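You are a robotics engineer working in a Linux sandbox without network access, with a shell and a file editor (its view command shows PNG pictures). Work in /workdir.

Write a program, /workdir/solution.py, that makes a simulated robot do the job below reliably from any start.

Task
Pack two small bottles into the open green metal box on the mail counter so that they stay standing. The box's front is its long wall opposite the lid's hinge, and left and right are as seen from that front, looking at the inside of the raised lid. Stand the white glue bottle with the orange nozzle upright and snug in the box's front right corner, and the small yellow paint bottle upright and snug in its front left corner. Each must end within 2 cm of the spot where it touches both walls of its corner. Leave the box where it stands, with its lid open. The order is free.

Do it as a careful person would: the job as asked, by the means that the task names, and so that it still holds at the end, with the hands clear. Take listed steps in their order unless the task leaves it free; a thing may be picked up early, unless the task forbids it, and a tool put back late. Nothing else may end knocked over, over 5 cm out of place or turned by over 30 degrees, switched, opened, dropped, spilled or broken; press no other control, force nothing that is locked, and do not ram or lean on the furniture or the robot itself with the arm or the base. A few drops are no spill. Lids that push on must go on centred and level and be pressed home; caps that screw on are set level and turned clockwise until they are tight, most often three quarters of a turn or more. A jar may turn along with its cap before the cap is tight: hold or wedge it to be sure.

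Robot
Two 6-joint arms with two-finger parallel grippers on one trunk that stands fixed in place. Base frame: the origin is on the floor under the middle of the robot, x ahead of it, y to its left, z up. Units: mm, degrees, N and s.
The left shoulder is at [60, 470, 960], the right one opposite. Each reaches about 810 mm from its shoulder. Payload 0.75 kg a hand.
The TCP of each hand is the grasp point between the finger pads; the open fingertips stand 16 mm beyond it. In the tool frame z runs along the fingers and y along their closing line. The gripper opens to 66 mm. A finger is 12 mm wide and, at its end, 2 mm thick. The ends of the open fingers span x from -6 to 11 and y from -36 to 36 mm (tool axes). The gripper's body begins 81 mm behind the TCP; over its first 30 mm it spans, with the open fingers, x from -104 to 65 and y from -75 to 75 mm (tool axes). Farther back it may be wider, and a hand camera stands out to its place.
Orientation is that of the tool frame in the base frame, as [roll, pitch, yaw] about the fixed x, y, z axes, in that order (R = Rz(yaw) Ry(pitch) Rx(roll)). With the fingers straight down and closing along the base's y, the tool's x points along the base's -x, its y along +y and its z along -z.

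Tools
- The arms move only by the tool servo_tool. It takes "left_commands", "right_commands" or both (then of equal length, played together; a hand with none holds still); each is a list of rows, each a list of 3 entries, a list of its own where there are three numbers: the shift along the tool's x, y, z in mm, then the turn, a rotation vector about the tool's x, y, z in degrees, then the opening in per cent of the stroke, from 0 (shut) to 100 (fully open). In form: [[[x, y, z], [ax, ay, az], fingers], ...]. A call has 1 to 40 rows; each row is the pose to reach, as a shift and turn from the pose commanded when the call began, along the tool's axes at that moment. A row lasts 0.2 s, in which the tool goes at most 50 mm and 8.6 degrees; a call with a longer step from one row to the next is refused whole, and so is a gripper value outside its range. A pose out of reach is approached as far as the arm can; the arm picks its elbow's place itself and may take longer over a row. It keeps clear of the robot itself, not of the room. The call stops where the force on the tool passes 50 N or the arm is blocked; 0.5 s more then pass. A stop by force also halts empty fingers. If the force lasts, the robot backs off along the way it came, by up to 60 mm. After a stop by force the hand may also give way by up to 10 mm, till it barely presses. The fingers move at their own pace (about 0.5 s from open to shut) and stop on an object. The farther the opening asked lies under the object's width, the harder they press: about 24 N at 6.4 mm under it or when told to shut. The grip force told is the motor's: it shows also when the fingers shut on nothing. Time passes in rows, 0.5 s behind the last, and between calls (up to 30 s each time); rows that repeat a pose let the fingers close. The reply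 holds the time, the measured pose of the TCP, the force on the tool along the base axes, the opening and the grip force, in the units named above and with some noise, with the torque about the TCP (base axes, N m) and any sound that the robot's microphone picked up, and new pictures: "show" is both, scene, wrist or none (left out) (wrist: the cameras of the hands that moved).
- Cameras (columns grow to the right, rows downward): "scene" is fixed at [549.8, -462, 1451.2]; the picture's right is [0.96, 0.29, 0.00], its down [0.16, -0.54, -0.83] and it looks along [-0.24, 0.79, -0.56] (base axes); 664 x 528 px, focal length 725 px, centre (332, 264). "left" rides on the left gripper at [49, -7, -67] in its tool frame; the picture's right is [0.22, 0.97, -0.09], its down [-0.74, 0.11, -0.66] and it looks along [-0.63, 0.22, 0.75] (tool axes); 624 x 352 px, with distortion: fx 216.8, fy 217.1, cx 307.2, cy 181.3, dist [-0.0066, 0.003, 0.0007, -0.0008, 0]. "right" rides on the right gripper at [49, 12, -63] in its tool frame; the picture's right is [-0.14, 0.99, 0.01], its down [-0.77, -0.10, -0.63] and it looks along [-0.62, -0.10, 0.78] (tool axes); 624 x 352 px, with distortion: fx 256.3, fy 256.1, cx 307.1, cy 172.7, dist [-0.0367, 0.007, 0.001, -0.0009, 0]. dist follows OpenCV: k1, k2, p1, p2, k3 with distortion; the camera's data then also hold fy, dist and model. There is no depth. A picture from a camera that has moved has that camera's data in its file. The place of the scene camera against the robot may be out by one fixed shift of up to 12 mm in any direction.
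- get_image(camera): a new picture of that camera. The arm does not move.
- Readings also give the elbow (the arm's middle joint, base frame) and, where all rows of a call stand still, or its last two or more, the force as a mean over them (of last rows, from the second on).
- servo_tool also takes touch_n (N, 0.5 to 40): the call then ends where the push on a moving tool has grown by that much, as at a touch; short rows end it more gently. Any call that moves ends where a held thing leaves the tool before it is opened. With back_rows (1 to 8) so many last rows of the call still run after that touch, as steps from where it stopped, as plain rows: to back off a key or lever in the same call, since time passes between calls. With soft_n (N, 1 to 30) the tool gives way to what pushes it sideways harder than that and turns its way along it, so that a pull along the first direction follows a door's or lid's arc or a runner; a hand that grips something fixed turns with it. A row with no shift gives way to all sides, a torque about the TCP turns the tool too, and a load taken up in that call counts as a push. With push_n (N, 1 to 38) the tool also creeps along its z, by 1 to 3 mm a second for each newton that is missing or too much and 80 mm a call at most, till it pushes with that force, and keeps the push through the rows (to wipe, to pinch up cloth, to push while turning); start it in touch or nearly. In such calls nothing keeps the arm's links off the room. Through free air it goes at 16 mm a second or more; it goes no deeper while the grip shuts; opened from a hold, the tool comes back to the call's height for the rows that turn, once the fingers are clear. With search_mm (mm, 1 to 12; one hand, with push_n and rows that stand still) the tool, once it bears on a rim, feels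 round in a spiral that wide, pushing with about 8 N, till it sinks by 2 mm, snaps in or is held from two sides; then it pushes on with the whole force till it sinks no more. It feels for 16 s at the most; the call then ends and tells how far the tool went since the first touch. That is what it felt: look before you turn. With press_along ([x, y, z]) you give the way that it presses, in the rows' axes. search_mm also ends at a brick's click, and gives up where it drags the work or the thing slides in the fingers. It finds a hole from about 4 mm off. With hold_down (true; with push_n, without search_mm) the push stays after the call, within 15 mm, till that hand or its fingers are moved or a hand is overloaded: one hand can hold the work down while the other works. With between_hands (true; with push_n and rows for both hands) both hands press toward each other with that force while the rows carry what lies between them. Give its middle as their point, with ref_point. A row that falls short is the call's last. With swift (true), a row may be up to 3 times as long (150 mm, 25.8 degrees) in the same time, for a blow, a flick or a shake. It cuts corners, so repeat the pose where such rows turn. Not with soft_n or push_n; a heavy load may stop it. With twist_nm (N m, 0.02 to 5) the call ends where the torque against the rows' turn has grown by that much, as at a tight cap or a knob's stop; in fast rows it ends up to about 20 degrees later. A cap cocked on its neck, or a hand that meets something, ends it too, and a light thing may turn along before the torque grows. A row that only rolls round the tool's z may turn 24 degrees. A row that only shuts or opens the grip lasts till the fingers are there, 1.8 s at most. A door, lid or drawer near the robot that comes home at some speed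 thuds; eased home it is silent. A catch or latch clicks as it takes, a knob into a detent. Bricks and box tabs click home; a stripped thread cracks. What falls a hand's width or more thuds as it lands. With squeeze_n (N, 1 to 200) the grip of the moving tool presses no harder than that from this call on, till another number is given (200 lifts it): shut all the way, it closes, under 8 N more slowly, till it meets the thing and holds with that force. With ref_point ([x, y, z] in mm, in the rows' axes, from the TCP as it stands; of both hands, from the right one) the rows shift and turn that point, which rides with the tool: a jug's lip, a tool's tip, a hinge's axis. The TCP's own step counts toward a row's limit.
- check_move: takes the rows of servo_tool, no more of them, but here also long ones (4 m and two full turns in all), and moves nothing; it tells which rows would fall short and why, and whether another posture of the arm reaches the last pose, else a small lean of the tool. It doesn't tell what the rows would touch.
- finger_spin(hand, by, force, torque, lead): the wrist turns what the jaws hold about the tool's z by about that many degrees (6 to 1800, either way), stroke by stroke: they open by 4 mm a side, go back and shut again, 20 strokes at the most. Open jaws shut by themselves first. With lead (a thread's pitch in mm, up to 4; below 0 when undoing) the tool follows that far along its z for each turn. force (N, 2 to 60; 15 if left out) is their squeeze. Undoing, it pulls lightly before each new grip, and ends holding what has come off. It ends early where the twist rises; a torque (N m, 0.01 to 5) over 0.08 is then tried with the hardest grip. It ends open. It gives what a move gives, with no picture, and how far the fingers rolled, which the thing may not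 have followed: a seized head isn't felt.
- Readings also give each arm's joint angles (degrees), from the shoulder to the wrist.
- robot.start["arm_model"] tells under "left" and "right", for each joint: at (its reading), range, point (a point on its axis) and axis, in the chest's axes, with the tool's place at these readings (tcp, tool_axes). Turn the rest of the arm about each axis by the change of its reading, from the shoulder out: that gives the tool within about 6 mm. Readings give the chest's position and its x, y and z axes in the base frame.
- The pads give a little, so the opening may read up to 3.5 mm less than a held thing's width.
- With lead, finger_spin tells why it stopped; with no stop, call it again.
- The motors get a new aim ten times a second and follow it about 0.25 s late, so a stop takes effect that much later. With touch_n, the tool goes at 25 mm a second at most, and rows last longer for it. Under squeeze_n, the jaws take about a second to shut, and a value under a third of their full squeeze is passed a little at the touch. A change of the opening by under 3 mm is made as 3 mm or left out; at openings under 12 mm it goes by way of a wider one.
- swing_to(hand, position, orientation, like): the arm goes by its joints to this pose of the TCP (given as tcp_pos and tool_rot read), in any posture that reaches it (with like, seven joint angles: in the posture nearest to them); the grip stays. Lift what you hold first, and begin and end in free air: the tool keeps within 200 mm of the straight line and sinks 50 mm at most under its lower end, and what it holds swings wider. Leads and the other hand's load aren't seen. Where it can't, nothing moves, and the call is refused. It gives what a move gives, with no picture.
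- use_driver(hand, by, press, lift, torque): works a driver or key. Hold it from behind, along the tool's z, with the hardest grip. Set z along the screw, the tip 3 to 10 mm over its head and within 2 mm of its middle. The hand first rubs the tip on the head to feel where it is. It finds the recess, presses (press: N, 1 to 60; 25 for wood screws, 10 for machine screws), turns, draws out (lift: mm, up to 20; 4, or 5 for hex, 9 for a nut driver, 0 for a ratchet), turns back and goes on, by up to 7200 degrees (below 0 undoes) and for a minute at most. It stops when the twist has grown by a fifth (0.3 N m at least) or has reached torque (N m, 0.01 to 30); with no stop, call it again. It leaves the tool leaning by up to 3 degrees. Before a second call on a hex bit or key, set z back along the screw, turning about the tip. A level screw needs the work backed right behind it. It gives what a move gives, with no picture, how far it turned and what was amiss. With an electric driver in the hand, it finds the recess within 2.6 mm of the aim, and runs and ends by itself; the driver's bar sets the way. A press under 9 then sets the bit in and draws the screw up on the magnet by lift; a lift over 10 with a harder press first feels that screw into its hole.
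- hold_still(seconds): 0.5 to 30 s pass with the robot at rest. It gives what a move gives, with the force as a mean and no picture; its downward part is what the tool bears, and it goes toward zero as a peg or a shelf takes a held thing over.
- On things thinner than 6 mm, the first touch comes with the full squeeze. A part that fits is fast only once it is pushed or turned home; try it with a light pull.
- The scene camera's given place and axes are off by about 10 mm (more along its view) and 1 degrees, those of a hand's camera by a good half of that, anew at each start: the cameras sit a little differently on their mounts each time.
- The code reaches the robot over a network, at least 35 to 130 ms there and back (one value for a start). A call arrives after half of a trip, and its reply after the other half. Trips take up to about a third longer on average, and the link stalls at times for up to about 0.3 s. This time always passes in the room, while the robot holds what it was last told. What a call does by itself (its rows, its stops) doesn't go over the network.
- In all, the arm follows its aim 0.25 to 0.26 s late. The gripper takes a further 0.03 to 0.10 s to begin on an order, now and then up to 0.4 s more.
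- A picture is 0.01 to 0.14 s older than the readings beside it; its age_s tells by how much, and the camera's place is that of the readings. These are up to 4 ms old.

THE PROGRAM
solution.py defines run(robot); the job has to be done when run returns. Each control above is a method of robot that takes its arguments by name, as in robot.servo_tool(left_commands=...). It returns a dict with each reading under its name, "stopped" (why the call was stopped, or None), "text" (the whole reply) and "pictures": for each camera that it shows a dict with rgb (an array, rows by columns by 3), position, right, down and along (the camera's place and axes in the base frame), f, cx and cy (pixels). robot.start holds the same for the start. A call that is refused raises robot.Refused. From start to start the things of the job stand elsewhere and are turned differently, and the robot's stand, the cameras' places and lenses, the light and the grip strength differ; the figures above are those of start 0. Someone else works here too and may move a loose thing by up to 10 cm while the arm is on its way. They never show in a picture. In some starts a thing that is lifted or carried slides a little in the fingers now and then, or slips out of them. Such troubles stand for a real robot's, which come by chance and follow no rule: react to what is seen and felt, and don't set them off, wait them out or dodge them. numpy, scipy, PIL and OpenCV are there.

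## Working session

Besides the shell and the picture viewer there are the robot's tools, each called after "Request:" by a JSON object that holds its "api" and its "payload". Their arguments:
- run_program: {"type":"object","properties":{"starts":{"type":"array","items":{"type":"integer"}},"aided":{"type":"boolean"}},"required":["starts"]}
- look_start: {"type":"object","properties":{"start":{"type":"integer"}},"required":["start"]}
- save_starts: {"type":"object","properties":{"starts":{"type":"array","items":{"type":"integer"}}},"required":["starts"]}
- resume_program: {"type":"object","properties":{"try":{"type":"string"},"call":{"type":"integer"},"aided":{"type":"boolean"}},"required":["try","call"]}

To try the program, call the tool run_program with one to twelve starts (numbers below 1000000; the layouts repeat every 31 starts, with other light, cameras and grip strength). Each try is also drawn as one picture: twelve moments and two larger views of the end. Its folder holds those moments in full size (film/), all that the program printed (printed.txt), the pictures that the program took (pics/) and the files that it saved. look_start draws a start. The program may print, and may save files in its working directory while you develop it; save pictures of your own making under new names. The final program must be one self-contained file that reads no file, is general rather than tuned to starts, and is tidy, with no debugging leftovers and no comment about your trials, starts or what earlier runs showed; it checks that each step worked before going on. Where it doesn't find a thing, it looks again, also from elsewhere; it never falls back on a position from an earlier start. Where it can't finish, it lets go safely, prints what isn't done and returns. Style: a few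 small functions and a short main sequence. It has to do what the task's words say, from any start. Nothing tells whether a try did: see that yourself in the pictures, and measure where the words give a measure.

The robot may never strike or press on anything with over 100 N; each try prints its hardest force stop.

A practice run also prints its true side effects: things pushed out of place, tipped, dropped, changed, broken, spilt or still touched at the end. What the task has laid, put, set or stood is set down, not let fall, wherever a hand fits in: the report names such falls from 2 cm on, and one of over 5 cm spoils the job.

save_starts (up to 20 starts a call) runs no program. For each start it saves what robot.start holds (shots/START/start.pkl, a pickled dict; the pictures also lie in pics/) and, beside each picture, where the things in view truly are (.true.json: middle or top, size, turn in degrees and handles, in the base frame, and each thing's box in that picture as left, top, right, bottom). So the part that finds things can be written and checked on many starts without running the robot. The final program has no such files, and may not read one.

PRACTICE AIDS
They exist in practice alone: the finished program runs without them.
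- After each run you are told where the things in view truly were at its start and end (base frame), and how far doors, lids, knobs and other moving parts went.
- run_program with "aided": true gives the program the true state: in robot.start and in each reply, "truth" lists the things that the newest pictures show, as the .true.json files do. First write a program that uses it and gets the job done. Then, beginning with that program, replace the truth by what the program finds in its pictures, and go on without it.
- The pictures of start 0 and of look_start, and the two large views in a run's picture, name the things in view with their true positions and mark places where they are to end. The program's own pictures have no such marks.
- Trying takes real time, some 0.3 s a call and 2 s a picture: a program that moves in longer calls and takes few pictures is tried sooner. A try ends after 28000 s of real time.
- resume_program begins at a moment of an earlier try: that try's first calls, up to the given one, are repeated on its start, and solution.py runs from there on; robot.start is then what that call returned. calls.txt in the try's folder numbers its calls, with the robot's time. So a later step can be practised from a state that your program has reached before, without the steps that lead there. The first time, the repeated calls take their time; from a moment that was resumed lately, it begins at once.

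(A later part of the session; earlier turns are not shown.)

View /workdir/runs/038_start247/film.png

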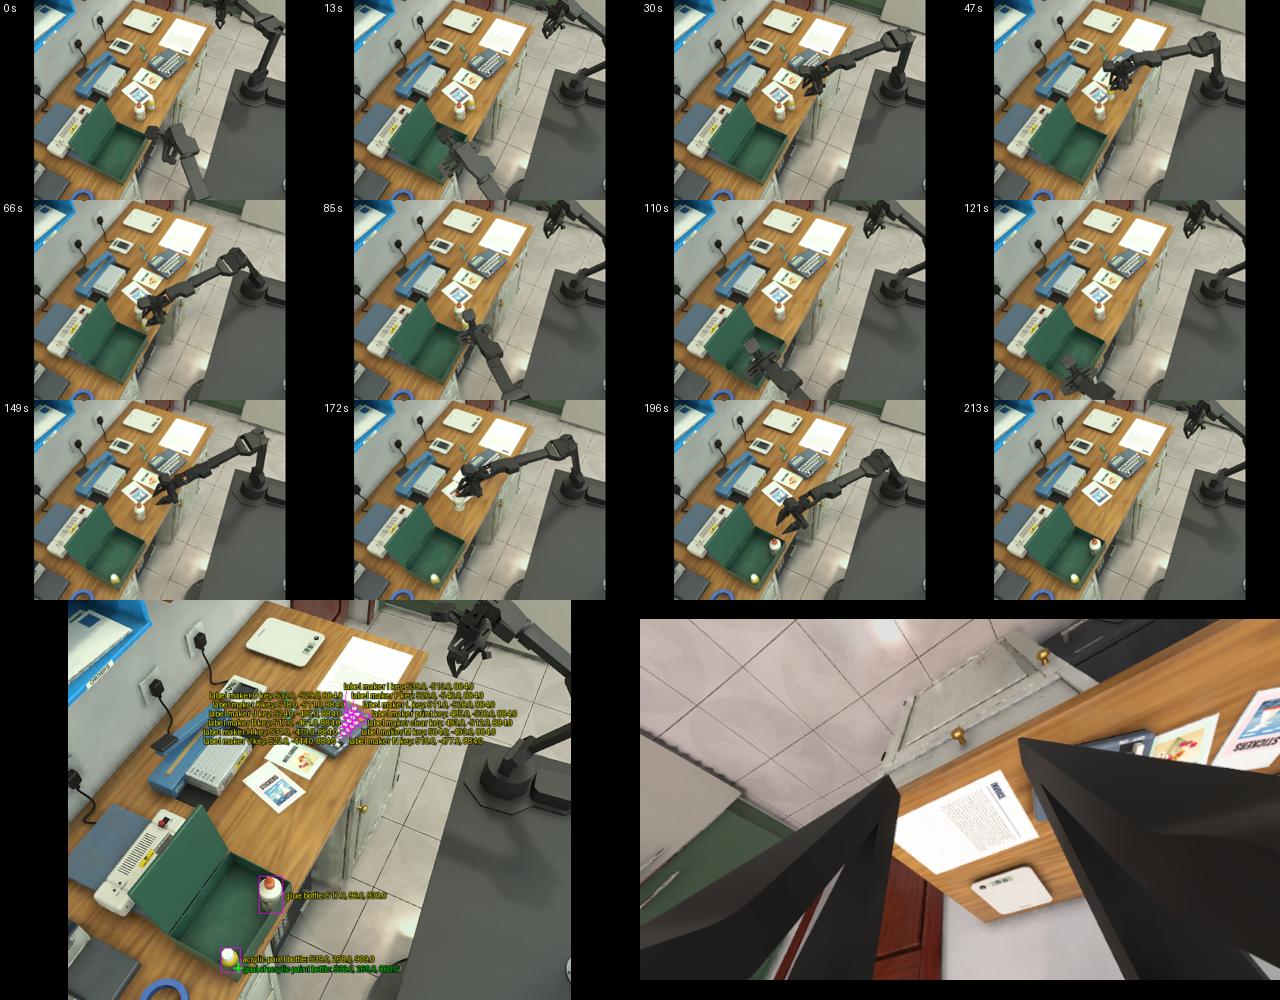

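```bash
cd /workdir && ls && ls runs 2>/dev/null | tail -30; cat dev/seq.py
```

```text
__pycache__
build.sh
dev
old
parts
pics
runs
shots
solution.py
start0
036_start218
036_start219
036_start220
036_start221
036_start222
036_start223
037_start224
037_start225
037_start226
037_start227
037_start228
037_start229
037_start230
037_start231
037_start232
037_start233
037_start234
037_start235
038_start236
038_start237
038_start238
038_start239
038_start240
038_start241
038_start242
038_start243
038_start244
038_start245
038_start246
038_start247
import sys,glob,cv2,numpy as np,os
d=sys.argv[1]; ims=[]
for n in sys.argv[2:]:
    f=glob.glob(f'/workdir/runs/{d}/pics/{int(n):03d}_*.png')[0]; im=cv2.imread(f)
    if 'scene' in f: im=cv2.resize(im,(416,331))[40:40+235+40]
    else: im=cv2.copyMakeBorder(cv2.resize(im[::-1,::-1],(416,235),interpolation=cv2.INTER_AREA),20,20,0,0,0)
    im=np.ascontiguousarray(im); cv2.putText(im,os.path.basename(f)[:-4],(5,18),0,0.6,(0,0,255),2); ims.append(im)
while len(ims)%4: ims.append(0*ims[0])
cv2.imwrite('/workdir/dev/v.png',np.vstack([np.hstack(ims[i:i+4]) for i in range(0,len(ims),4)]))
```

```bash
cd /workdir && cat parts/e_main.py
```

```text
# ---------------------------------------------------------------- looking

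WITHIN_REACH = np.array([550.0, 0.0, 860.0])    # where the search begins: ahead, at about a counter's height


class Job:
    """The robot, the arm that is at work, and what is known of the things."""

    def __init__(self, robot):
        self.robot = robot
        self.arms = {hand: Arm(robot, hand) for hand in SHOULDER}
        self.arm = self.arms["left"]
        self.bottles = the_bottles()
        self.box = None
        self.scene_pose = None

    def others(self, bottle):
        return [other for other in self.bottles if other is not bottle and other.pose is not None]

    def view(self, camera):
        return View(self.robot.get_image(camera=camera)["pictures"][camera])


def box_from_afar(job):
    """A new view from the fixed camera, and the box in it or None."""
    view = job.view("scene")
    return view, find_box(view, box_guesses(view, WITHIN_REACH[2]), [20, 20, 20, 1, 1, 6])


def scene_views(job):
    """A new view from the fixed camera, in which the box is followed; none if that camera never found it."""
    if job.scene_pose is None:
        return []
    view = job.view("scene")
    view.pose = job.scene_pose
    in_place, _ = refine([view], BOX_MODEL, job.box, np.zeros(6), [3])
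    guesses = [job.box, *box_guesses(view, place(job.box)[2])[:4]]
    moved = find_box(view, guesses, [20, 20, 0, 0, 0, 6], enough=1.2 * in_place + 50)
    if moved is not None:
        job.box = moved
    return [view]


def hand_view(job, load=None):
    """A new view from the working hand; what it shows of the box tells where the hand truly is."""
    arm, view = job.arm, job.view(job.arm.hand)
    tool, joints = arm.pose(), arm.joints() + arm.offset
    view.pose = tool @ arm.mount
    view.cover(fingers_model(arm.read("finger_gap"), 70), tool)
    if load:
        view.cover(bottle_model(load), load.pose)

    def box_for(change):
        return tool @ inv(tool_for(arm.hand, joints + change)) @ job.box

    merit, change = fit([view], BOX_MODEL, box_for, [0.4, 0.5, 0.8, 0.8, 0.8, 0.8], (10, 7, 5, 3, 3))
    if merit > 45:
        arm.offset += change
    view.pose, view.clear[:] = arm.pose() @ arm.mount, 1
    return view


def inspect_box(job, targets):
    """Look at the box from above, finding the camera's seat on the way; returns the box as the hand sees it."""
    arm = job.arm
    for target in targets:
        go_high(arm, viewpoint(arm, target))
        view, gap = job.view(arm.hand), arm.read("finger_gap")
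        tool = find_tool(view, arm.pose(), gap)
        if tool is None:
            continue
        mount = inv(tool) @ view.pose
        view.cover(fingers_model(gap, 70), tool)
        view.pose = arm.pose() @ mount
        box = find_box(view, box_guesses(view, target[2]), [20, 20, 20, 4, 4, 6], enough=110)
        if box is not None:
            arm.mount = mount
            return box
    raise Mishap(f"the {arm.hand} hand's camera does not find the box")


def align_arm(job, seen):
    """Work out the joints' errors from where the hand saw the box."""
    arm = job.arm
    arm.offset = joints_for(arm.hand, job.box @ inv(seen) @ arm.pose()) - arm.joints()


def round_about(point):
    return [point + step * Y for step in (0, -120, 120, -300, 300)]


def settled(bottle, pose):
    """The pose of a free bottle, with a slight seeming lean taken out."""
    if lean(pose) > UPRIGHT:
        return pose
    return shift(place(pose @ shift(bottle.mark * Z)) - bottle.mark * Z)


def note_bottles(job, views, enough=0.45):
    """Search the views for both bottles; returns those that show."""
    found = []
    for bottle in job.bottles:
        poses = poses_on_counter(views, job.box, bottle)
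        pose = find_bottle(views, job.box, bottle, poses, [10, 10, 1.5, 2, 2, 10], enough)
        if pose is not None:
            bottle.pose = settled(bottle, pose)
            found.append(bottle)
    return found


def survey(job):
    """Measure the box, its turn by the fixed camera and its place by the left hand's, and note the bottles."""
    for arm in job.arms.values():
        park(arm)
    scene, from_afar = box_from_afar(job)
    seen = inspect_box(job, round_about(WITHIN_REACH if from_afar is None else place(from_afar)))
    if from_afar is None:
        scene, from_afar = box_from_afar(job)
    tool, yaw = job.arm.pose(), rotation_vector(seen if from_afar is None else from_afar)[2]
    job.box = shift(place(tool)) @ turn(Z, yaw) @ shift(-place(inv(seen) @ tool))
    align_arm(job, seen)
    if from_afar is not None:
        job.scene_pose = scene.pose = job.box @ inv(from_afar) @ scene.pose
        note_bottles(job, [scene])


def corner_miss(job, bottle):
    """How far the bottle stands from where it touches both walls; infinite if it doesn't stand."""
    if lean(bottle.pose) > UPRIGHT:
        return np.inf
    return norm((place(bottle.pose) - place(job.box @ corner_spot(bottle, 0)))[:2])


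def clear_at_a_glance(job, bottle, views):
    """Whether the views show the bottle well, standing either right in its corner or far from it."""
    if bottle not in note_bottles(job, views, enough=0.65):
        return False
    miss = corner_miss(job, bottle)
    return miss < 12 or 40 < miss < np.inf


def locate(job, bottle, doubtful):
    """Find the bottle, if need be from above and from several places; returns the views that show it."""
    views = [*scene_views(job), hand_view(job)]
    if clear_at_a_glance(job, bottle, views) and not doubtful:
        return views
    targets = round_about(place(job.box))[:4]
    if bottle.pose is not None:
        targets.insert(0, np.r_[place(bottle.pose @ shift(60 * Z))[:2], place(job.box)[2]])
    for target in targets:
        use(job, job.arms["left" if target[1] > 0 else "right"])
        go_high(job.arm, viewpoint(job.arm, target))
        views = [*scene_views(job), hand_view(job)]
        if bottle in note_bottles(job, views):
            return views
    raise Impasse(f"the {bottle.name} is nowhere to be seen")


def check_unmoved(job, bottle):
    """Look again, since things may have been moved while the hand was on its way; returns whether the bottle shows."""
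    expected = place(bottle.pose)
    found = note_bottles(job, [*scene_views(job), hand_view(job)], enough=0.65)
    if norm(place(bottle.pose) - expected) > 25:
        raise Mishap(f"the {bottle.name} has been moved")
    return bottle in found


def look_closely(job, bottle):
    """Measure the bottle before the fingers; returns whether enough of it shows for that."""
    pose = find_bottle([hand_view(job)], job.box, bottle, poses_near(bottle), [8, 8, 5, 3, 3, 6], enough=0.3)
    if pose is not None:
        bottle.pose = settled(bottle, pose)
    return pose is not None


def check_hold(job, bottle):
    """Measure how the bottle sits in the fingers, in which it may have slid or swung."""
    arm = job.arm
    bottle.pose = arm.pose() @ inv(arm.hold)
    if not arm.holds():
        raise Mishap(f"the {bottle.name} has left the fingers")
    view = hand_view(job, load=bottle)
    bottle.pose = arm.pose() @ inv(arm.hold)
    poses = poses_in_fingers(bottle, arm.pose() @ shift(PAD))
    pose = find_bottle([view], job.box, bottle, poses, [5, 5, 5, 4, 4, 4], enough=0.55)
    if pose is not None:
        arm.hold = inv(pose) @ arm.pose()


# ---------------------------------------------------------------- handling

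def go_high(arm, goal):
    """Go to a pose above the things: first straight up, then across."""
    arm.step(raised(arm.hand, arm.pose(), place(goal)[2] - 40), pace=30)
    arm.swing(goal)


def park(arm):
    point = SHOULDER[arm.hand] * [1, 1.15, 1] + [200, 0, 180]
    if norm(place(arm.pose()) - point) > 30:
        go_high(arm, shift(point) @ pointing(heading_to(arm.hand, point), 5))


def use(job, arm):
    """Put that arm to work, with the other out of its way."""
    if job.arm is not arm:
        park(job.arm)
        job.arm = arm
    if arm.mount is None:
        align_arm(job, inspect_box(job, round_about(place(job.box))))


def cross_to(job, goal, spheres, pace, load=None):
    """Rise and go across till the tool is above the goal."""
    for corner in route(job, goal, spheres, load):
        job.arm.move(corner, pace, within=6, blocked=25)


def check_gap(arm, bottle, hold):
    if not 0.8 < arm.read("finger_gap") / width_at(bottle, hold) < 1.2:
        raise Mishap(f"the fingers do not sit well on the {bottle.name}")


def pick_up(job, bottle, hold):
    """Guide the fingers round the bottle by sight, pinch and lift it."""
    arm = job.arm
    arm.opening, arm.hold = opening_for(bottle, hold), None
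    before = approach_start(job, bottle, best_grasp(job, bottle, bottle.pose, hold, stay=False))
    cross_to(job, before, hand_spheres(arm.opening), pace=30)
    arm.move(before, pace=20, within=8)
    seen = check_unmoved(job, bottle)
    for back in (CLOSE_UP, 0, 0):
        seen |= look_closely(job, bottle)
        if not seen:
            raise Mishap(f"the {bottle.name} is not where it was")
        goal = best_grasp(job, bottle, bottle.pose, hold) @ shift(-back * Z)
        if norm(place(goal) - place(arm.pose())) > 2:
            arm.move(goal, within=4 if back else 1.5)
    arm.set_fingers(0)
    check_gap(arm, bottle, hold)
    in_tool = inv(arm.pose()) @ bottle.pose
    arm.hold = inv(shift(-place(in_tool @ hold @ shift(PAD))[1] * Y) @ in_tool)
    arm.step(raised(arm.hand, arm.pose(), place(arm.pose())[2] + 20 + lean(bottle.pose) / 3), pace=12)
    check_hold(job, bottle)
    check_gap(arm, bottle, hold)


def carry(job, bottle, spot):
    """Bring the held bottle to just above the spot, coming down well clear of the box's walls."""
    arm, entry = job.arm, entry_for(bottle, spot)

    def over(where, height, stay=True):
        return shift(height * Z + place(job.box @ where) - place(job.box @ spot)) \
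            @ best_grasp(job, bottle, job.box @ spot, arm.hold, stay)

    for stay in (False, True):
        cross_to(job, over(entry, 20, stay), loaded_spheres(bottle, arm.hold), pace=18, load=bottle)
        scene_views(job)
        check_hold(job, bottle)
    arm.move(over(entry, 14), within=5)
    check_hold(job, bottle)
    arm.move(over(spot, 7), pace=6)


def let_go(arm, bottle):
    """Set the bottle down if it was lifted, open the fingers and back away."""
    if arm.hold is not None:
        if arm.holds():
            with suppress(Mishap):
                arm.lower()
        bottle.slipped = not arm.holds()
    arm.set_fingers(max(arm.read("finger_gap"), 20) + 24)
    arm.step(raised(arm.hand, arm.pose() @ shift(-40 * Z), place(arm.pose())[2] + 70), pace=14)


def transfer(job, bottle, views):
    """Take the bottle to its corner, or to a spot from which the other hand or another hold can."""
    arm, hold, spots = plan_transfer(job, bottle, views)
    use(job, arm)
    for other in job.others(bottle):
        other.packed = False    # it may get knocked, so it will be looked at again
    try:
        bottle.failed.append((arm, hold))
        pick_up(job, bottle, hold)
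        bottle.failed.clear()
        for spot in spots[vacant(job, bottle, spots)]:
            try:
                return carry(job, bottle, spot)
            except Mishap:
                check_hold(job, bottle)
    finally:
        if arm.opening == 0:
            let_go(arm, bottle)


# ---------------------------------------------------------------- the job

SNUG = 16.0             # a bottle that is seen nearer than this to its spot is left there
ROUNDS = (6, 6, 6, 0)   # tries for each bottle in turn, as one may block the other; the last round only looks


def pack(job, bottle, tries):
    """Move the bottle till it has been set down, and the cameras show it snug, in its corner."""
    doubtful = False
    for tries_left in range(tries, -1, -1):
        try:
            views = locate(job, bottle, doubtful)
            bottle.packed = corner_miss(job, bottle) < SNUG and not bottle.slipped
            if bottle.packed or not tries_left:
                return
            transfer(job, bottle, views)
            doubtful = False
        except Mishap as mishap:
            print(f"Setback with the {bottle.name}: {mishap}")
            if doubtful and isinstance(mishap, Impasse):
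                return
            doubtful = not doubtful     # look another way than before


def run(robot):
    job = Job(robot)
    try:
        survey(job)
        for tries, bottle in product(ROUNDS, job.bottles):
            if not bottle.packed:
                pack(job, bottle, tries)
        park(job.arm)
    except Mishap as mishap:
        print(f"Stopped: {mishap}")
    for bottle in job.bottles:
        if not bottle.packed:
            print(f"Not done: the {bottle.name} is not seen standing in its corner.")
```

```bash
cd /workdir && ls runs/038_start247/pics | grep png | tr '\n' ' '; python3 dev/seq.py 038_start247 73 74 75 78 81 86 90 91; sed -n 60,110p runs/038_start247/calls.txt | cut -c1-250
```

```text
000_left.png 000_right.png 000_scene.png 006_scene.png 009_left.png 010_scene.png 011_left.png 017_right.png 025_scene.png 026_right.png 027_right.png 030_right.png 034_right.png 039_right.png 043_scene.png 044_right.png 047_scene.png 048_right.png 051_right.png 062_scene.png 063_right.png 073_scene.png 074_left.png 075_left.png 078_left.png 081_left.png 086_left.png 090_scene.png 091_left.png 094_scene.png 095_left.png 097_left.png 106_scene.png 107_left.png 110_scene.png 111_left.png 112_scene.png 113_left.png 122_scene.png 123_right.png 124_right.png 126_right.png 131_right.png 138_right.png 142_scene.png 143_right.png 146_scene.png 147_right.png 149_right.png 159_scene.png 160_right.png 165_scene.png 166_left.png 167_scene.png 168_left.png 60 86.9 s servo_tool
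61 87.9 s servo_tool
62 87.9 s get_image
63 88.6 s get_image
64 91.2 s get_image
65 93.9 s servo_tool
66 94.0 s get_image
67 96.1 s servo_tool
68 97.1 s servo_tool
69 97.2 s get_image
70 98.5 s servo_tool
71 100.1 s servo_tool
72 101.5 s servo_tool
73 101.6 s get_image
74 104.5 s servo_tool
75 109.7 s servo_tool
76 109.8 s get_image
77 110.5 s get_image
78 112.1 s servo_tool
79 114.1 s servo_tool
80 114.2 s get_image
81 114.8 s get_image
82 116.5 s servo_tool
83 116.7 s get_image
84 119.2 s servo_tool
85 120.2 s servo_tool
86 121.2 s servo_tool
87 122.3 s servo_tool
88 123.1 s servo_tool
89 124.7 s servo_tool
90 127.3 s servo_tool
91 127.3 s get_image
92 128.0 s get_image
93 131.2 s servo_tool
94 132.8 s swing_to
95 132.9 s get_image
96 133.6 s get_image
97 135.1 s get_image
98 135.7 s get_image
99 139.0 s servo_tool
100 140.6 s swing_to
101 141.7 s servo_tool
102 148.9 s servo_tool
103 149.9 s servo_tool
104 150.9 s servo_tool
105 152.1 s servo_tool
106 152.1 s get_image
107 152.8 s get_image
108 155.2 s get_image
109 158.0 s servo_tool
110 158.1 s get_image
```

```bash
cd /workdir && cat parts/d_plan.py parts/c_arm.py
```

```text
# ---------------------------------------------------------------- planning

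PAD = np.array([5.0, 0.0, 8.0])     # the middle of the finger pads in the tool's frame
SPINS = turn(Z, np.arange(-180.0, 180.0, 7.5))
STAND_OFF, CLOSE_UP = 80.0, 30.0    # how far before a grip the hand stops to look
WALL_GAP = 4.0
LEAST_ROOM = -6.0   # the spheres are larger than the hand, so as a last resort they may overlap a thing


def hand_spheres(opening):
    """Spheres (x, y, z, radius) that cover the hand, in the tool's frame."""
    finger = [(1, 2, 14, 2), (8, 2, 14, 2), (11, 4, 0, 4), (-2, 4, 0, 4), (15, 8, -18, 7),
              (-5, 8, -18, 7), (20, 12, -40, 10), (-9, 12, -40, 10), (12, 18, -62, 18)]
    spheres = [(x, side * (opening / 2 + y), z, r) for x, y, z, r in finger for side in (-1, 1)]
    spheres += [(x, y, -98, 25) for x in (-15, 15) for y in (-58, -30, 0, 30, 58)]
    spheres += [(54, y, z, 15) for y in (-15, 15) for z in (-72, -96)]
    spheres += [(-78, 0, -108, 32), (0, 0, -140, 45), (0, 0, -195, 45)]
    return np.array(spheres, float)


def loaded_spheres(bottle, hold):
    """Spheres that cover the hand and the bottle in it, in the tool's frame."""
    spheres = [(0, 0, z, bottle.radius(z)) for z in np.linspace(bottle.radius(), bottle.height - 12, 6)]
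    spheres = np.array(spheres + [(x, y, 6, 7) for x, y, _ in (bottle.radius() - 6) * RING[::2]])
    return np.r_[np.c_[apply(inv(hold), spheres[:, :3]), spheres[:, 3]], hand_spheres(width_at(bottle, hold))]


def clearance(box, bottles, tools, spheres):
    """The room that each sphere has from the counter, box and bottles, for each tool pose."""
    points = apply(tools, spheres[:, :3])
    room = np.minimum(points[..., 2] - place(box)[2], distance_to_box(box, points))
    for bottle in bottles:
        room = np.minimum(room, distance_to_bottle(bottle, points))
    return room - spheres[:, 3]


def strain(arm, tools):
    """How awkward tool poses are for an arm; infinite where they are out of reach or the wrist is straight."""
    span = norm(wrist_from_shoulder(arm.hand, tools), axis=-1)
    twist, pitch, roll = np.moveaxis((joints_for(arm.hand, tools) - arm.offset)[..., 3:], -1, 0)
    cost = (np.maximum(span - 545, 0) / 14)**2 + (twist / 20)**2 + (roll / 120)**2 \
        + (np.maximum(22 - pitch, 0) / 6)**2
    reached = (span < LONGEST_SPAN) & (abs(twist) < 100) & (pitch > 8) & (pitch < 118) & (abs(roll) < 165)
    return np.where(reached, cost, np.inf)


def hold_at(height, tilt):
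    """A hold: the tool's pose in the bottle's frame, here pinching at that height, tilted against the axis."""
    return shift(height * Z) @ pointing(0, tilt) @ shift(-PAD)


def width_at(bottle, hold):
    return 2 * bottle.radius(place(hold @ shift(PAD))[2])


def opening_for(bottle, hold):
    return min(width_at(bottle, hold) + (14 if lean(bottle.pose) > UPRIGHT else 24), STROKE)


def has_room(bottle, hold):
    """Whether the open hand and its camera keep off the bottle itself."""
    spheres = hand_spheres(opening_for(bottle, hold))
    return (distance_to_bottle(bottle, apply(bottle.pose @ hold, spheres[:, :3])) > spheres[:, 3]).all()


def grasp_costs(job, arm, bottle, pose, hold, stand_off):
    """For each spin of the hold round the bottle, how awkward and tight the way in is."""
    tools = pose @ SPINS @ hold
    cost = np.full(tools.shape[:-2], np.inf)
    near = norm(wrist_from_shoulder(arm.hand, tools), axis=-1) < LONGEST_SPAN
    cost[near] = (strain(arm, tools[near]) + np.minimum(strain(arm, tools[near] @ shift(-stand_off * Z)), 60)) / 2
    reached = np.isfinite(cost)
    way_in = tools[reached][:, None] @ shift(np.outer(np.arange(0, stand_off + 1, 13), -Z))
    room = clearance(job.box, job.others(bottle), way_in, hand_spheres(opening_for(bottle, hold))).min(axis=(1, 2))
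    cost[reached] += np.where(room > LEAST_ROOM, (np.maximum(12 - room, 0) / 5)**2 - 15 * np.minimum(room, 0), np.inf)
    return cost


def best_grasp(job, bottle, pose, hold, stay=True):
    """The best tool pose that has the hold on the bottle in that pose; stay favours the hand's present turn.

    Where that gains reach or room, the hold may be tilted a little and, if still to be taken, less deep.
    """
    held = job.arm.holds()
    pivot, stand_off = (np.zeros(3), 0) if held else (place(hold @ shift(PAD)), STAND_OFF)
    leans, backs = grid(np.arange(-8, 9, 2), [0] if held else [0, 2, 4]).T
    holds = shift(pivot) @ turn(hold[:3, 1], leans) @ shift(-pivot) @ hold @ shift(np.outer(backs, -Z))
    tools = (pose @ SPINS @ holds[:, None]).reshape(-1, 4, 4)
    cost = np.concatenate([grasp_costs(job, job.arm, bottle, pose, each, stand_off) + price
                           for each, price in zip(holds, 1.5 * abs(leans) + 4 * backs)])
    cost += 0.5 * stay * norm(rotation_vector(inv(job.arm.pose()) @ tools), axis=-1)
    if not np.isfinite(cost.min()):
        raise Mishap(f"there is no room or reach for the hand at the {bottle.name}")
    return tools[cost.argmin()]


def approach_start(job, bottle, grasp):
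    """Where the way to a grasp begins: under its line if there is room, for the camera sees more from there."""
    offsets = grid([30, 20, 10, 0, -25], [0, -25, 25], [-STAND_OFF])
    ways = grasp @ shift(np.linspace(offsets, -CLOSE_UP * Z, 6))
    room = clearance(job.box, job.others(bottle), ways, hand_spheres(job.arm.opening)).min(axis=(0, 2))
    usable = np.isfinite(strain(job.arm, ways[0])) & (room > LEAST_ROOM)
    if not usable.any():
        raise Mishap(f"there is no way in to the {bottle.name}")
    return ways[0, usable][(np.minimum(room, 25) - abs(offsets[:, 1]) / 2)[usable].argmax()]


def entry_for(bottle, spot):
    """Where a bottle comes down on its way to a spot: in the box, that is well clear of the walls."""
    room = np.array([HALF_DEPTH, HALF_WIDTH, np.inf]) - WALL - bottle.radius() - 18
    inside = (abs(place(spot)) < room + 20).all(axis=-1, keepdims=True)
    return shift(inside * (np.clip(place(spot), -room, room) - place(spot))) @ spot


def vacant(job, bottle, spots, gap=6):
    """Whether the other bottle leaves that gap at the spots and at the ways down to them."""
    skin = apply(job.box @ [spots, entry_for(bottle, spots)], bottle.skin())
    free = np.ones(len(spots), bool)
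    for other in job.others(bottle):
        free &= distance_to_bottle(other, skin).min(axis=(0, 2)) > gap
    return free


def resting_spots(job, bottle, views):
    """Free spots, in the box and on the bare counter beside it, where a bottle can wait for a new grip.

    A bottle that has fallen over may also be laid down there, turned another way.
    """
    front, side, _ = abs(place(corner_spot(bottle, 14)))
    spots = shift(np.r_[grid([-front, 0], np.linspace(-side, 40, 5), [FLOOR]),
                        grid([-front, -20, 15], -HALF_WIDTH - np.arange(55, 300, 30), [0])])
    if lean(bottle.pose) > UPRIGHT:
        lying = shift(bottle.radius() * Z) @ SPINS[::6] @ turn(Y, 90) @ shift(-bottle.height / 2 * Z)
        spots = np.r_[spots, (spots[place(spots)[:, 0] > -front][::2, None] @ lying).reshape(-1, 4, 4)]
    skin = apply(job.box @ spots, bottle.skin())
    shadow = skin * [1, 1, 0] + place(job.box) * Z
    bare = np.max([view.shows("wood", shadow) for view in views], axis=0).mean(axis=1) > 0.7
    free = (bare | (abs(place(spots)[:, 1]) < side + 20)) & (distance_to_box(job.box, skin).min(axis=1) > 12)
    return spots[free & vacant(job, bottle, spots, gap=25)]


def hold_cost(arm, bottle, height, tilt):
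    """How little a hold is liked: for a poor view, a lesser grip, or because much the same one has failed."""
    wrist = shift(-100 * Z)
    failures = sum(other is arm and norm(place(tried @ wrist) - place(hold_at(height, tilt) @ wrist)) < 25
                   for other, tried in bottle.failed)
    return min(((tilt - 38) / 15)**2, 6) + 2 * bottle.grips.index(height) + failures**2


def plan_transfer(job, bottle, views):
    """The first leg of the easiest way to the corner: the arm, its hold, and spots to go to, the best first."""
    spots = np.r_[[corner_spot(bottle, WALL_GAP)], resting_spots(job, bottle, views)]
    if not vacant(job, bottle, spots)[0]:
        raise Impasse(f"the corner for the {bottle.name} is not free")
    ends = job.box @ spots
    starts = np.r_[[bottle.pose], ends[1:]]
    holds = product(bottle.grips, np.arange(20, 76 + 0.95 * lean(bottle.pose), 5))
    options = [(arm, *hold) for hold in holds if has_room(bottle, hold_at(*hold)) for arm in job.arms.values()]
    distance = norm(place(starts)[:, None] - place(ends), axis=-1)

    def leg_costs(arm, height, tilt):
        take, put = (grasp_costs(job, arm, bottle, poses[:, None], hold_at(height, tilt), stand_off).min(axis=-1)
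                     for poses, stand_off in ((starts, STAND_OFF), (ends, 0)))
        return 8 + take[:, None] + put + distance / 200 + hold_cost(arm, bottle, height, tilt)

    legs = np.array([leg_costs(*option) for option in options])
    onward = np.r_[0, np.full(len(spots) - 1, np.inf)]
    for _ in range(3):
        onward[1:] = (legs.min(axis=0)[1:] + onward).min(axis=1)
    total = legs[:, 0] + onward
    if not np.isfinite(total.min()):
        raise Impasse(f"no grip on the {bottle.name} is in reach")
    best = total.min(axis=1).argmin()
    arm, height, tilt = options[best]
    return arm, hold_at(height, tilt), spots[np.lexsort([distance[0], total[best]])]


def raised(hand, tool, height):
    """The tool's pose raised to that height, and tipped toward the shoulder if the arm or the wrist needs that."""
    tool = shift(max(height - place(tool)[2], 0) * Z) @ tool
    pivot = place(tool) - 80 * Z
    tools = shift(pivot) @ turn(unit(np.cross(pivot - SHOULDER[hand], Z)), np.arange(40.0)) @ shift(-pivot) @ tool
    span, pitch = norm(wrist_from_shoulder(hand, tools), axis=-1), joints_for(hand, tools)[:, 4]
    return tools[(np.maximum(span, LONGEST_SPAN - 15) + np.maximum(pitch, 120)).argmin()]


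def route(job, goal, spheres, load=None):
    """The two upper corners of the lowest way up, across and down to the goal that keeps well clear.

    A load is carried low: it needs no more room on the way than it has at the ends.
    """
    hand, start, things = job.arm.hand, job.arm.pose(), (job.box, job.others(load))
    margin = np.minimum(clearance(*things, np.array([start, goal]), spheres).min(axis=0) - 1.5, 20) if load else 40
    for height in min(place(start)[2], place(goal)[2]) + np.arange(0, 400, 5):
        corners = raised(hand, start, height), raised(hand, goal, height)
        if (clearance(*things, line(hand, *corners, pace=8), spheres) > margin).all():
            return corners
    raise Mishap("there is no clear way for the hand")


def viewpoint(arm, target):
    """A tool pose, above all that is on the counter, from which the hand's camera sees a point of it."""
    slopes = np.arange(25, 66, 2.0)
    distances = 300 / np.cos(np.radians(slopes))
    sights = shift(target) @ pointing(heading_to(arm.hand, target), slopes) @ shift(np.outer(-distances, Z))
    tools = sights @ turn(Y, 20)
    return tools[(strain(arm, tools) + slopes / 10).argmin()]


# ---------------------------------------------------------------- arms

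SHOULDER = {"left": np.array([60.0, 470, 960]), "right": np.array([60.0, -470, 960])}
UPPER_ARM, FOREARM, HAND_LENGTH, LONGEST_SPAN = 305.9, 300.0, 199.7, 593.0
STROKE = 66.0
PLAY = np.array([0.08, 1.0, 0.45, 0.0, 0.1, 0.0])   # how far friction lets each joint trail


def wrist_from_shoulder(hand, tool):
    return place(tool) - HAND_LENGTH * tool[..., :3, 2] - SHOULDER[hand]


def joints_for(hand, tool):
    wrist = wrist_from_shoulder(hand, tool)
    span = np.clip(norm(wrist, axis=-1), 100, UPPER_ARM + FOREARM - 1)
    pan = np.degrees(np.arctan2(wrist[..., 1], wrist[..., 0]))
    rise = np.degrees(np.arcsin(unit(wrist)[..., 2])
                      + np.arccos((UPPER_ARM**2 + span**2 - FOREARM**2) / (2 * UPPER_ARM * span)))
    bend = np.degrees(np.arccos((span**2 - UPPER_ARM**2 - FOREARM**2) / (2 * UPPER_ARM * FOREARM)))
    rest = turn(Y, rise - bend) @ turn(Z, -pan) @ tool @ turn(Y, -90)
    twist, pitch, roll = np.degrees([np.arctan2(rest[..., 1, 0], -rest[..., 2, 0]),
                                     np.arccos(np.clip(rest[..., 0, 0], -1, 1)),
                                     np.arctan2(rest[..., 0, 1], rest[..., 0, 2])])
    return np.stack([pan, -rise, bend, twist, pitch, roll], axis=-1)


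def tool_for(hand, joints):
    pose = shift(SHOULDER[hand])
    for axis, length, angle in zip((Z, Y, Y, X, Y, X), (0, UPPER_ARM, FOREARM, 0, HAND_LENGTH, 0), joints.T):
        pose = pose @ turn(axis, angle) @ shift(length * X)
    return pose @ turn(Y, 90)


def pointing(heading, tilt):
    """The tool's turn with the fingers tilted from straight down toward that heading."""
    return turn(Z, heading) @ turn(Y, 180 - np.asarray(tilt))


def heading_to(hand, point):
    x, y, _ = point - SHOULDER[hand]
    return np.degrees(np.arctan2(y, x))


def line(hand, start, end, pace):
    """Tool poses along a straight line, easing in and out, at most pace apart."""
    first, last = joints_for(hand, start), joints_for(hand, end)
    angle = max(norm(last - first), norm(rotation_vector(inv(start) @ end)))
    count = int(1.6 * max(norm(place(end) - place(start)) / pace, angle / 6)) + 2
    share = (1 - np.cos(np.linspace(0, np.pi, count + 1)[1:, None])) / 2
    path = tool_for(hand, first + share * (last - first))
    path[:, :3, 3] = place(start) + share * (place(end) - place(start))
    return path


class Arm:
    def __init__(self, robot, hand):
        self.robot, self.hand, self.reply = robot, hand, robot.start
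        self.opening = STROKE
        self.lag = np.zeros(6)      # commanded less read joint angles
        self.offset = np.zeros(6)   # true less read joint angles
        self.mount = None           # where the camera truly sits on the tool
        self.hold = None            # the tool's pose in the frame of the bottle that it holds

    def read(self, name):
        return self.reply[f"{self.hand}_{name}"]

    def joints(self):
        roll, pitch, yaw = self.read("tool_rot")
        return joints_for(self.hand, shift(self.read("tcp_pos")) @ turn(Z, yaw) @ turn(Y, pitch) @ turn(X, roll))

    def pose(self):
        return tool_for(self.hand, self.joints() + self.offset)

    def holds(self):
        return self.opening == 0 and self.read("finger_gap") > 3

    def order(self, control, aim, **arguments):
        """Call one of the robot's controls, and keep track of how far the joints trail their aim."""
        try:
            self.reply = control(**arguments)
        except self.robot.Refused as refusal:
            raise Mishap(refusal) from refusal
        self.lag = aim - self.joints()
        if self.reply["stopped"]:
            self.lag = np.zeros(6)
            raise Mishap(self.reply["stopped"])

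    def swing(self, goal):
        """Go to a pose in free air by the joints, ending in the usual posture."""
        aim = joints_for(self.hand, goal) - self.offset
        tool = tool_for(self.hand, aim)
        self.order(self.robot.swing_to, aim, hand=self.hand, position=place(tool).tolist(),
                   orientation=Rotation.from_matrix(tool[:3, :3]).as_euler("xyz", degrees=True).tolist(),
                   like=list(self.robot.start[f"{self.hand}_joint angles"]))

    def command(self, aims):
        """Play rows of joint angles."""
        steps = inv(tool_for(self.hand, self.joints() + self.lag)) @ tool_for(self.hand, aims)
        rows = [[place(step).tolist(), rotation_vector(step).tolist(), 100 * self.opening / STROKE]
                for step in steps]
        self.order(self.robot.servo_tool, aims[-1], **{f"{self.hand}_commands": rows})

    def follow(self, path):
        """Go through tool poses, leading each joint by its play."""
        for first in range(0, len(path), 40):
            aims, before, lead = [], self.joints(), self.lag
            for wanted in joints_for(self.hand, path[first:first + 40]) - self.offset:
                lead = np.clip(lead + 15 * (wanted - before), -PLAY, PLAY)
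                aims.append(wanted + lead)
                before = wanted
            self.command(np.array(aims))

    def step(self, goal, pace):
        """Go straight to the goal, making up for what the joints have sagged; returns the miss."""
        self.lag = np.clip(self.lag, -PLAY, PLAY)
        self.follow(line(self.hand, self.pose(), goal, pace))
        return norm(place(self.pose()) - place(goal))

    def move(self, goal, pace=12.0, within=2.0, blocked=9.0):
        """Step to the goal and correct the miss; one that stays large means that something is in the way."""
        miss = 0
        for _ in range(3):
            before, miss = miss, self.step(goal, pace)
            if miss > 25 or min(before, miss) > blocked:
                raise Mishap(f"the {self.hand} hand does not get where it should")
            if miss < within:
                break

    def lower(self):
        """Go down bit by bit till what the hand holds is borne."""
        start, sunk = self.pose(), 0
        for depth in range(6, 240, 6):
            self.follow(shift(np.outer([3 - depth, -depth], Z)) @ start)
            before, sunk = sunk, (place(start) - place(self.pose()))[2]
            if not self.holds() or (sunk - before < 2 and (before > 2 or depth > 12)):
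                break

    def set_fingers(self, opening):
        """Take the strain off the joints, then open or shut."""
        with suppress(Mishap):
            self.command(self.joints()[None])
        self.opening = min(opening, STROKE)
        self.command(np.tile(self.joints() + self.lag, (4, 1)))
```

View /workdir/dev/v.png

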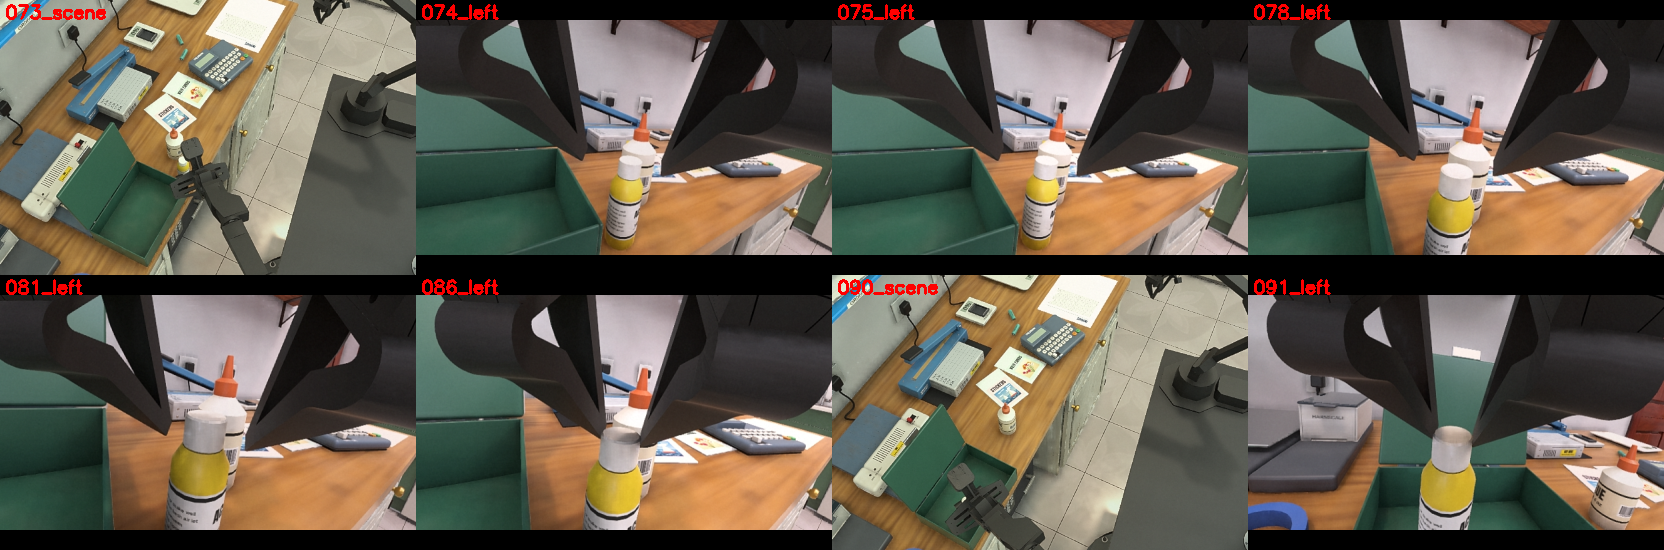

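```bash
cd /workdir && python3 - <<'E'
import glob,os
calls=[l.split() for l in open('runs/038_start247/calls.txt') if l[0].isdigit()]
pics=sorted(os.path.basename(p) for p in glob.glob('runs/038_start247/pics/*.png'))[3:]
g=[c for c in calls if c[-1]=='get_image']
print(len(g),len(pics))
m={c[0]:p for c,p in zip(g,pics)}
for c in calls[55:85]: print(*c,m.get(c[0],''))
E
cat dev/probe.py; head -5 runs/038_start247/calls.txt; cmp solution.py <(cat old/parts8/*.py) && echo same; cat build.sh
```

```text
52 52
56 76.6 s swing_to 
57 77.8 s servo_tool 
58 84.8 s servo_tool 
59 85.9 s servo_tool 
60 86.9 s servo_tool 
61 87.9 s servo_tool 
62 87.9 s get_image 073_scene.png
63 88.6 s get_image 074_left.png
64 91.2 s get_image 075_left.png
65 93.9 s servo_tool 
66 94.0 s get_image 078_left.png
67 96.1 s servo_tool 
68 97.1 s servo_tool 
69 97.2 s get_image 081_left.png
70 98.5 s servo_tool 
71 100.1 s servo_tool 
72 101.5 s servo_tool 
73 101.6 s get_image 086_left.png
74 104.5 s servo_tool 
75 109.7 s servo_tool 
76 109.8 s get_image 090_scene.png
77 110.5 s get_image 091_left.png
78 112.1 s servo_tool 
79 114.1 s servo_tool 
80 114.2 s get_image 094_scene.png
81 114.8 s get_image 095_left.png
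82 116.5 s servo_tool 
83 116.7 s get_image 097_left.png
84 119.2 s servo_tool 
85 120.2 s servo_tool 
def run(robot):
    r = robot.start
    print(' | '.join(l for l in r['text'].split('\n') if l.startswith(('left', 'stop', 'row', 'sound')) or 'row' in l)[:900])
    for cam in ('scene', 'left'):
        for t in robot.get_image(camera=cam).get('truth', []):
            if 'bottle' in t['name'] or t['name'] == 'cash box':
                print(cam, t['name'], t.get('centre'), t.get('yaw'), t.get('tilt'))
1 1.6 s servo_tool
2 3.8 s swing_to
3 5.6 s servo_tool
4 7.0 s swing_to
5 7.1 s get_image
same
#!/bin/bash
# build.sh [dev]
cd /workdir; cat parts/*.py > solution.py
for f in "$@"; do cat dev/$f.py >> solution.py; done
python3 -m py_compile solution.py && wc -l solution.py
```

```bash
cd /workdir && cp dev/probe.py solution.py
```

```text
(no output)
```

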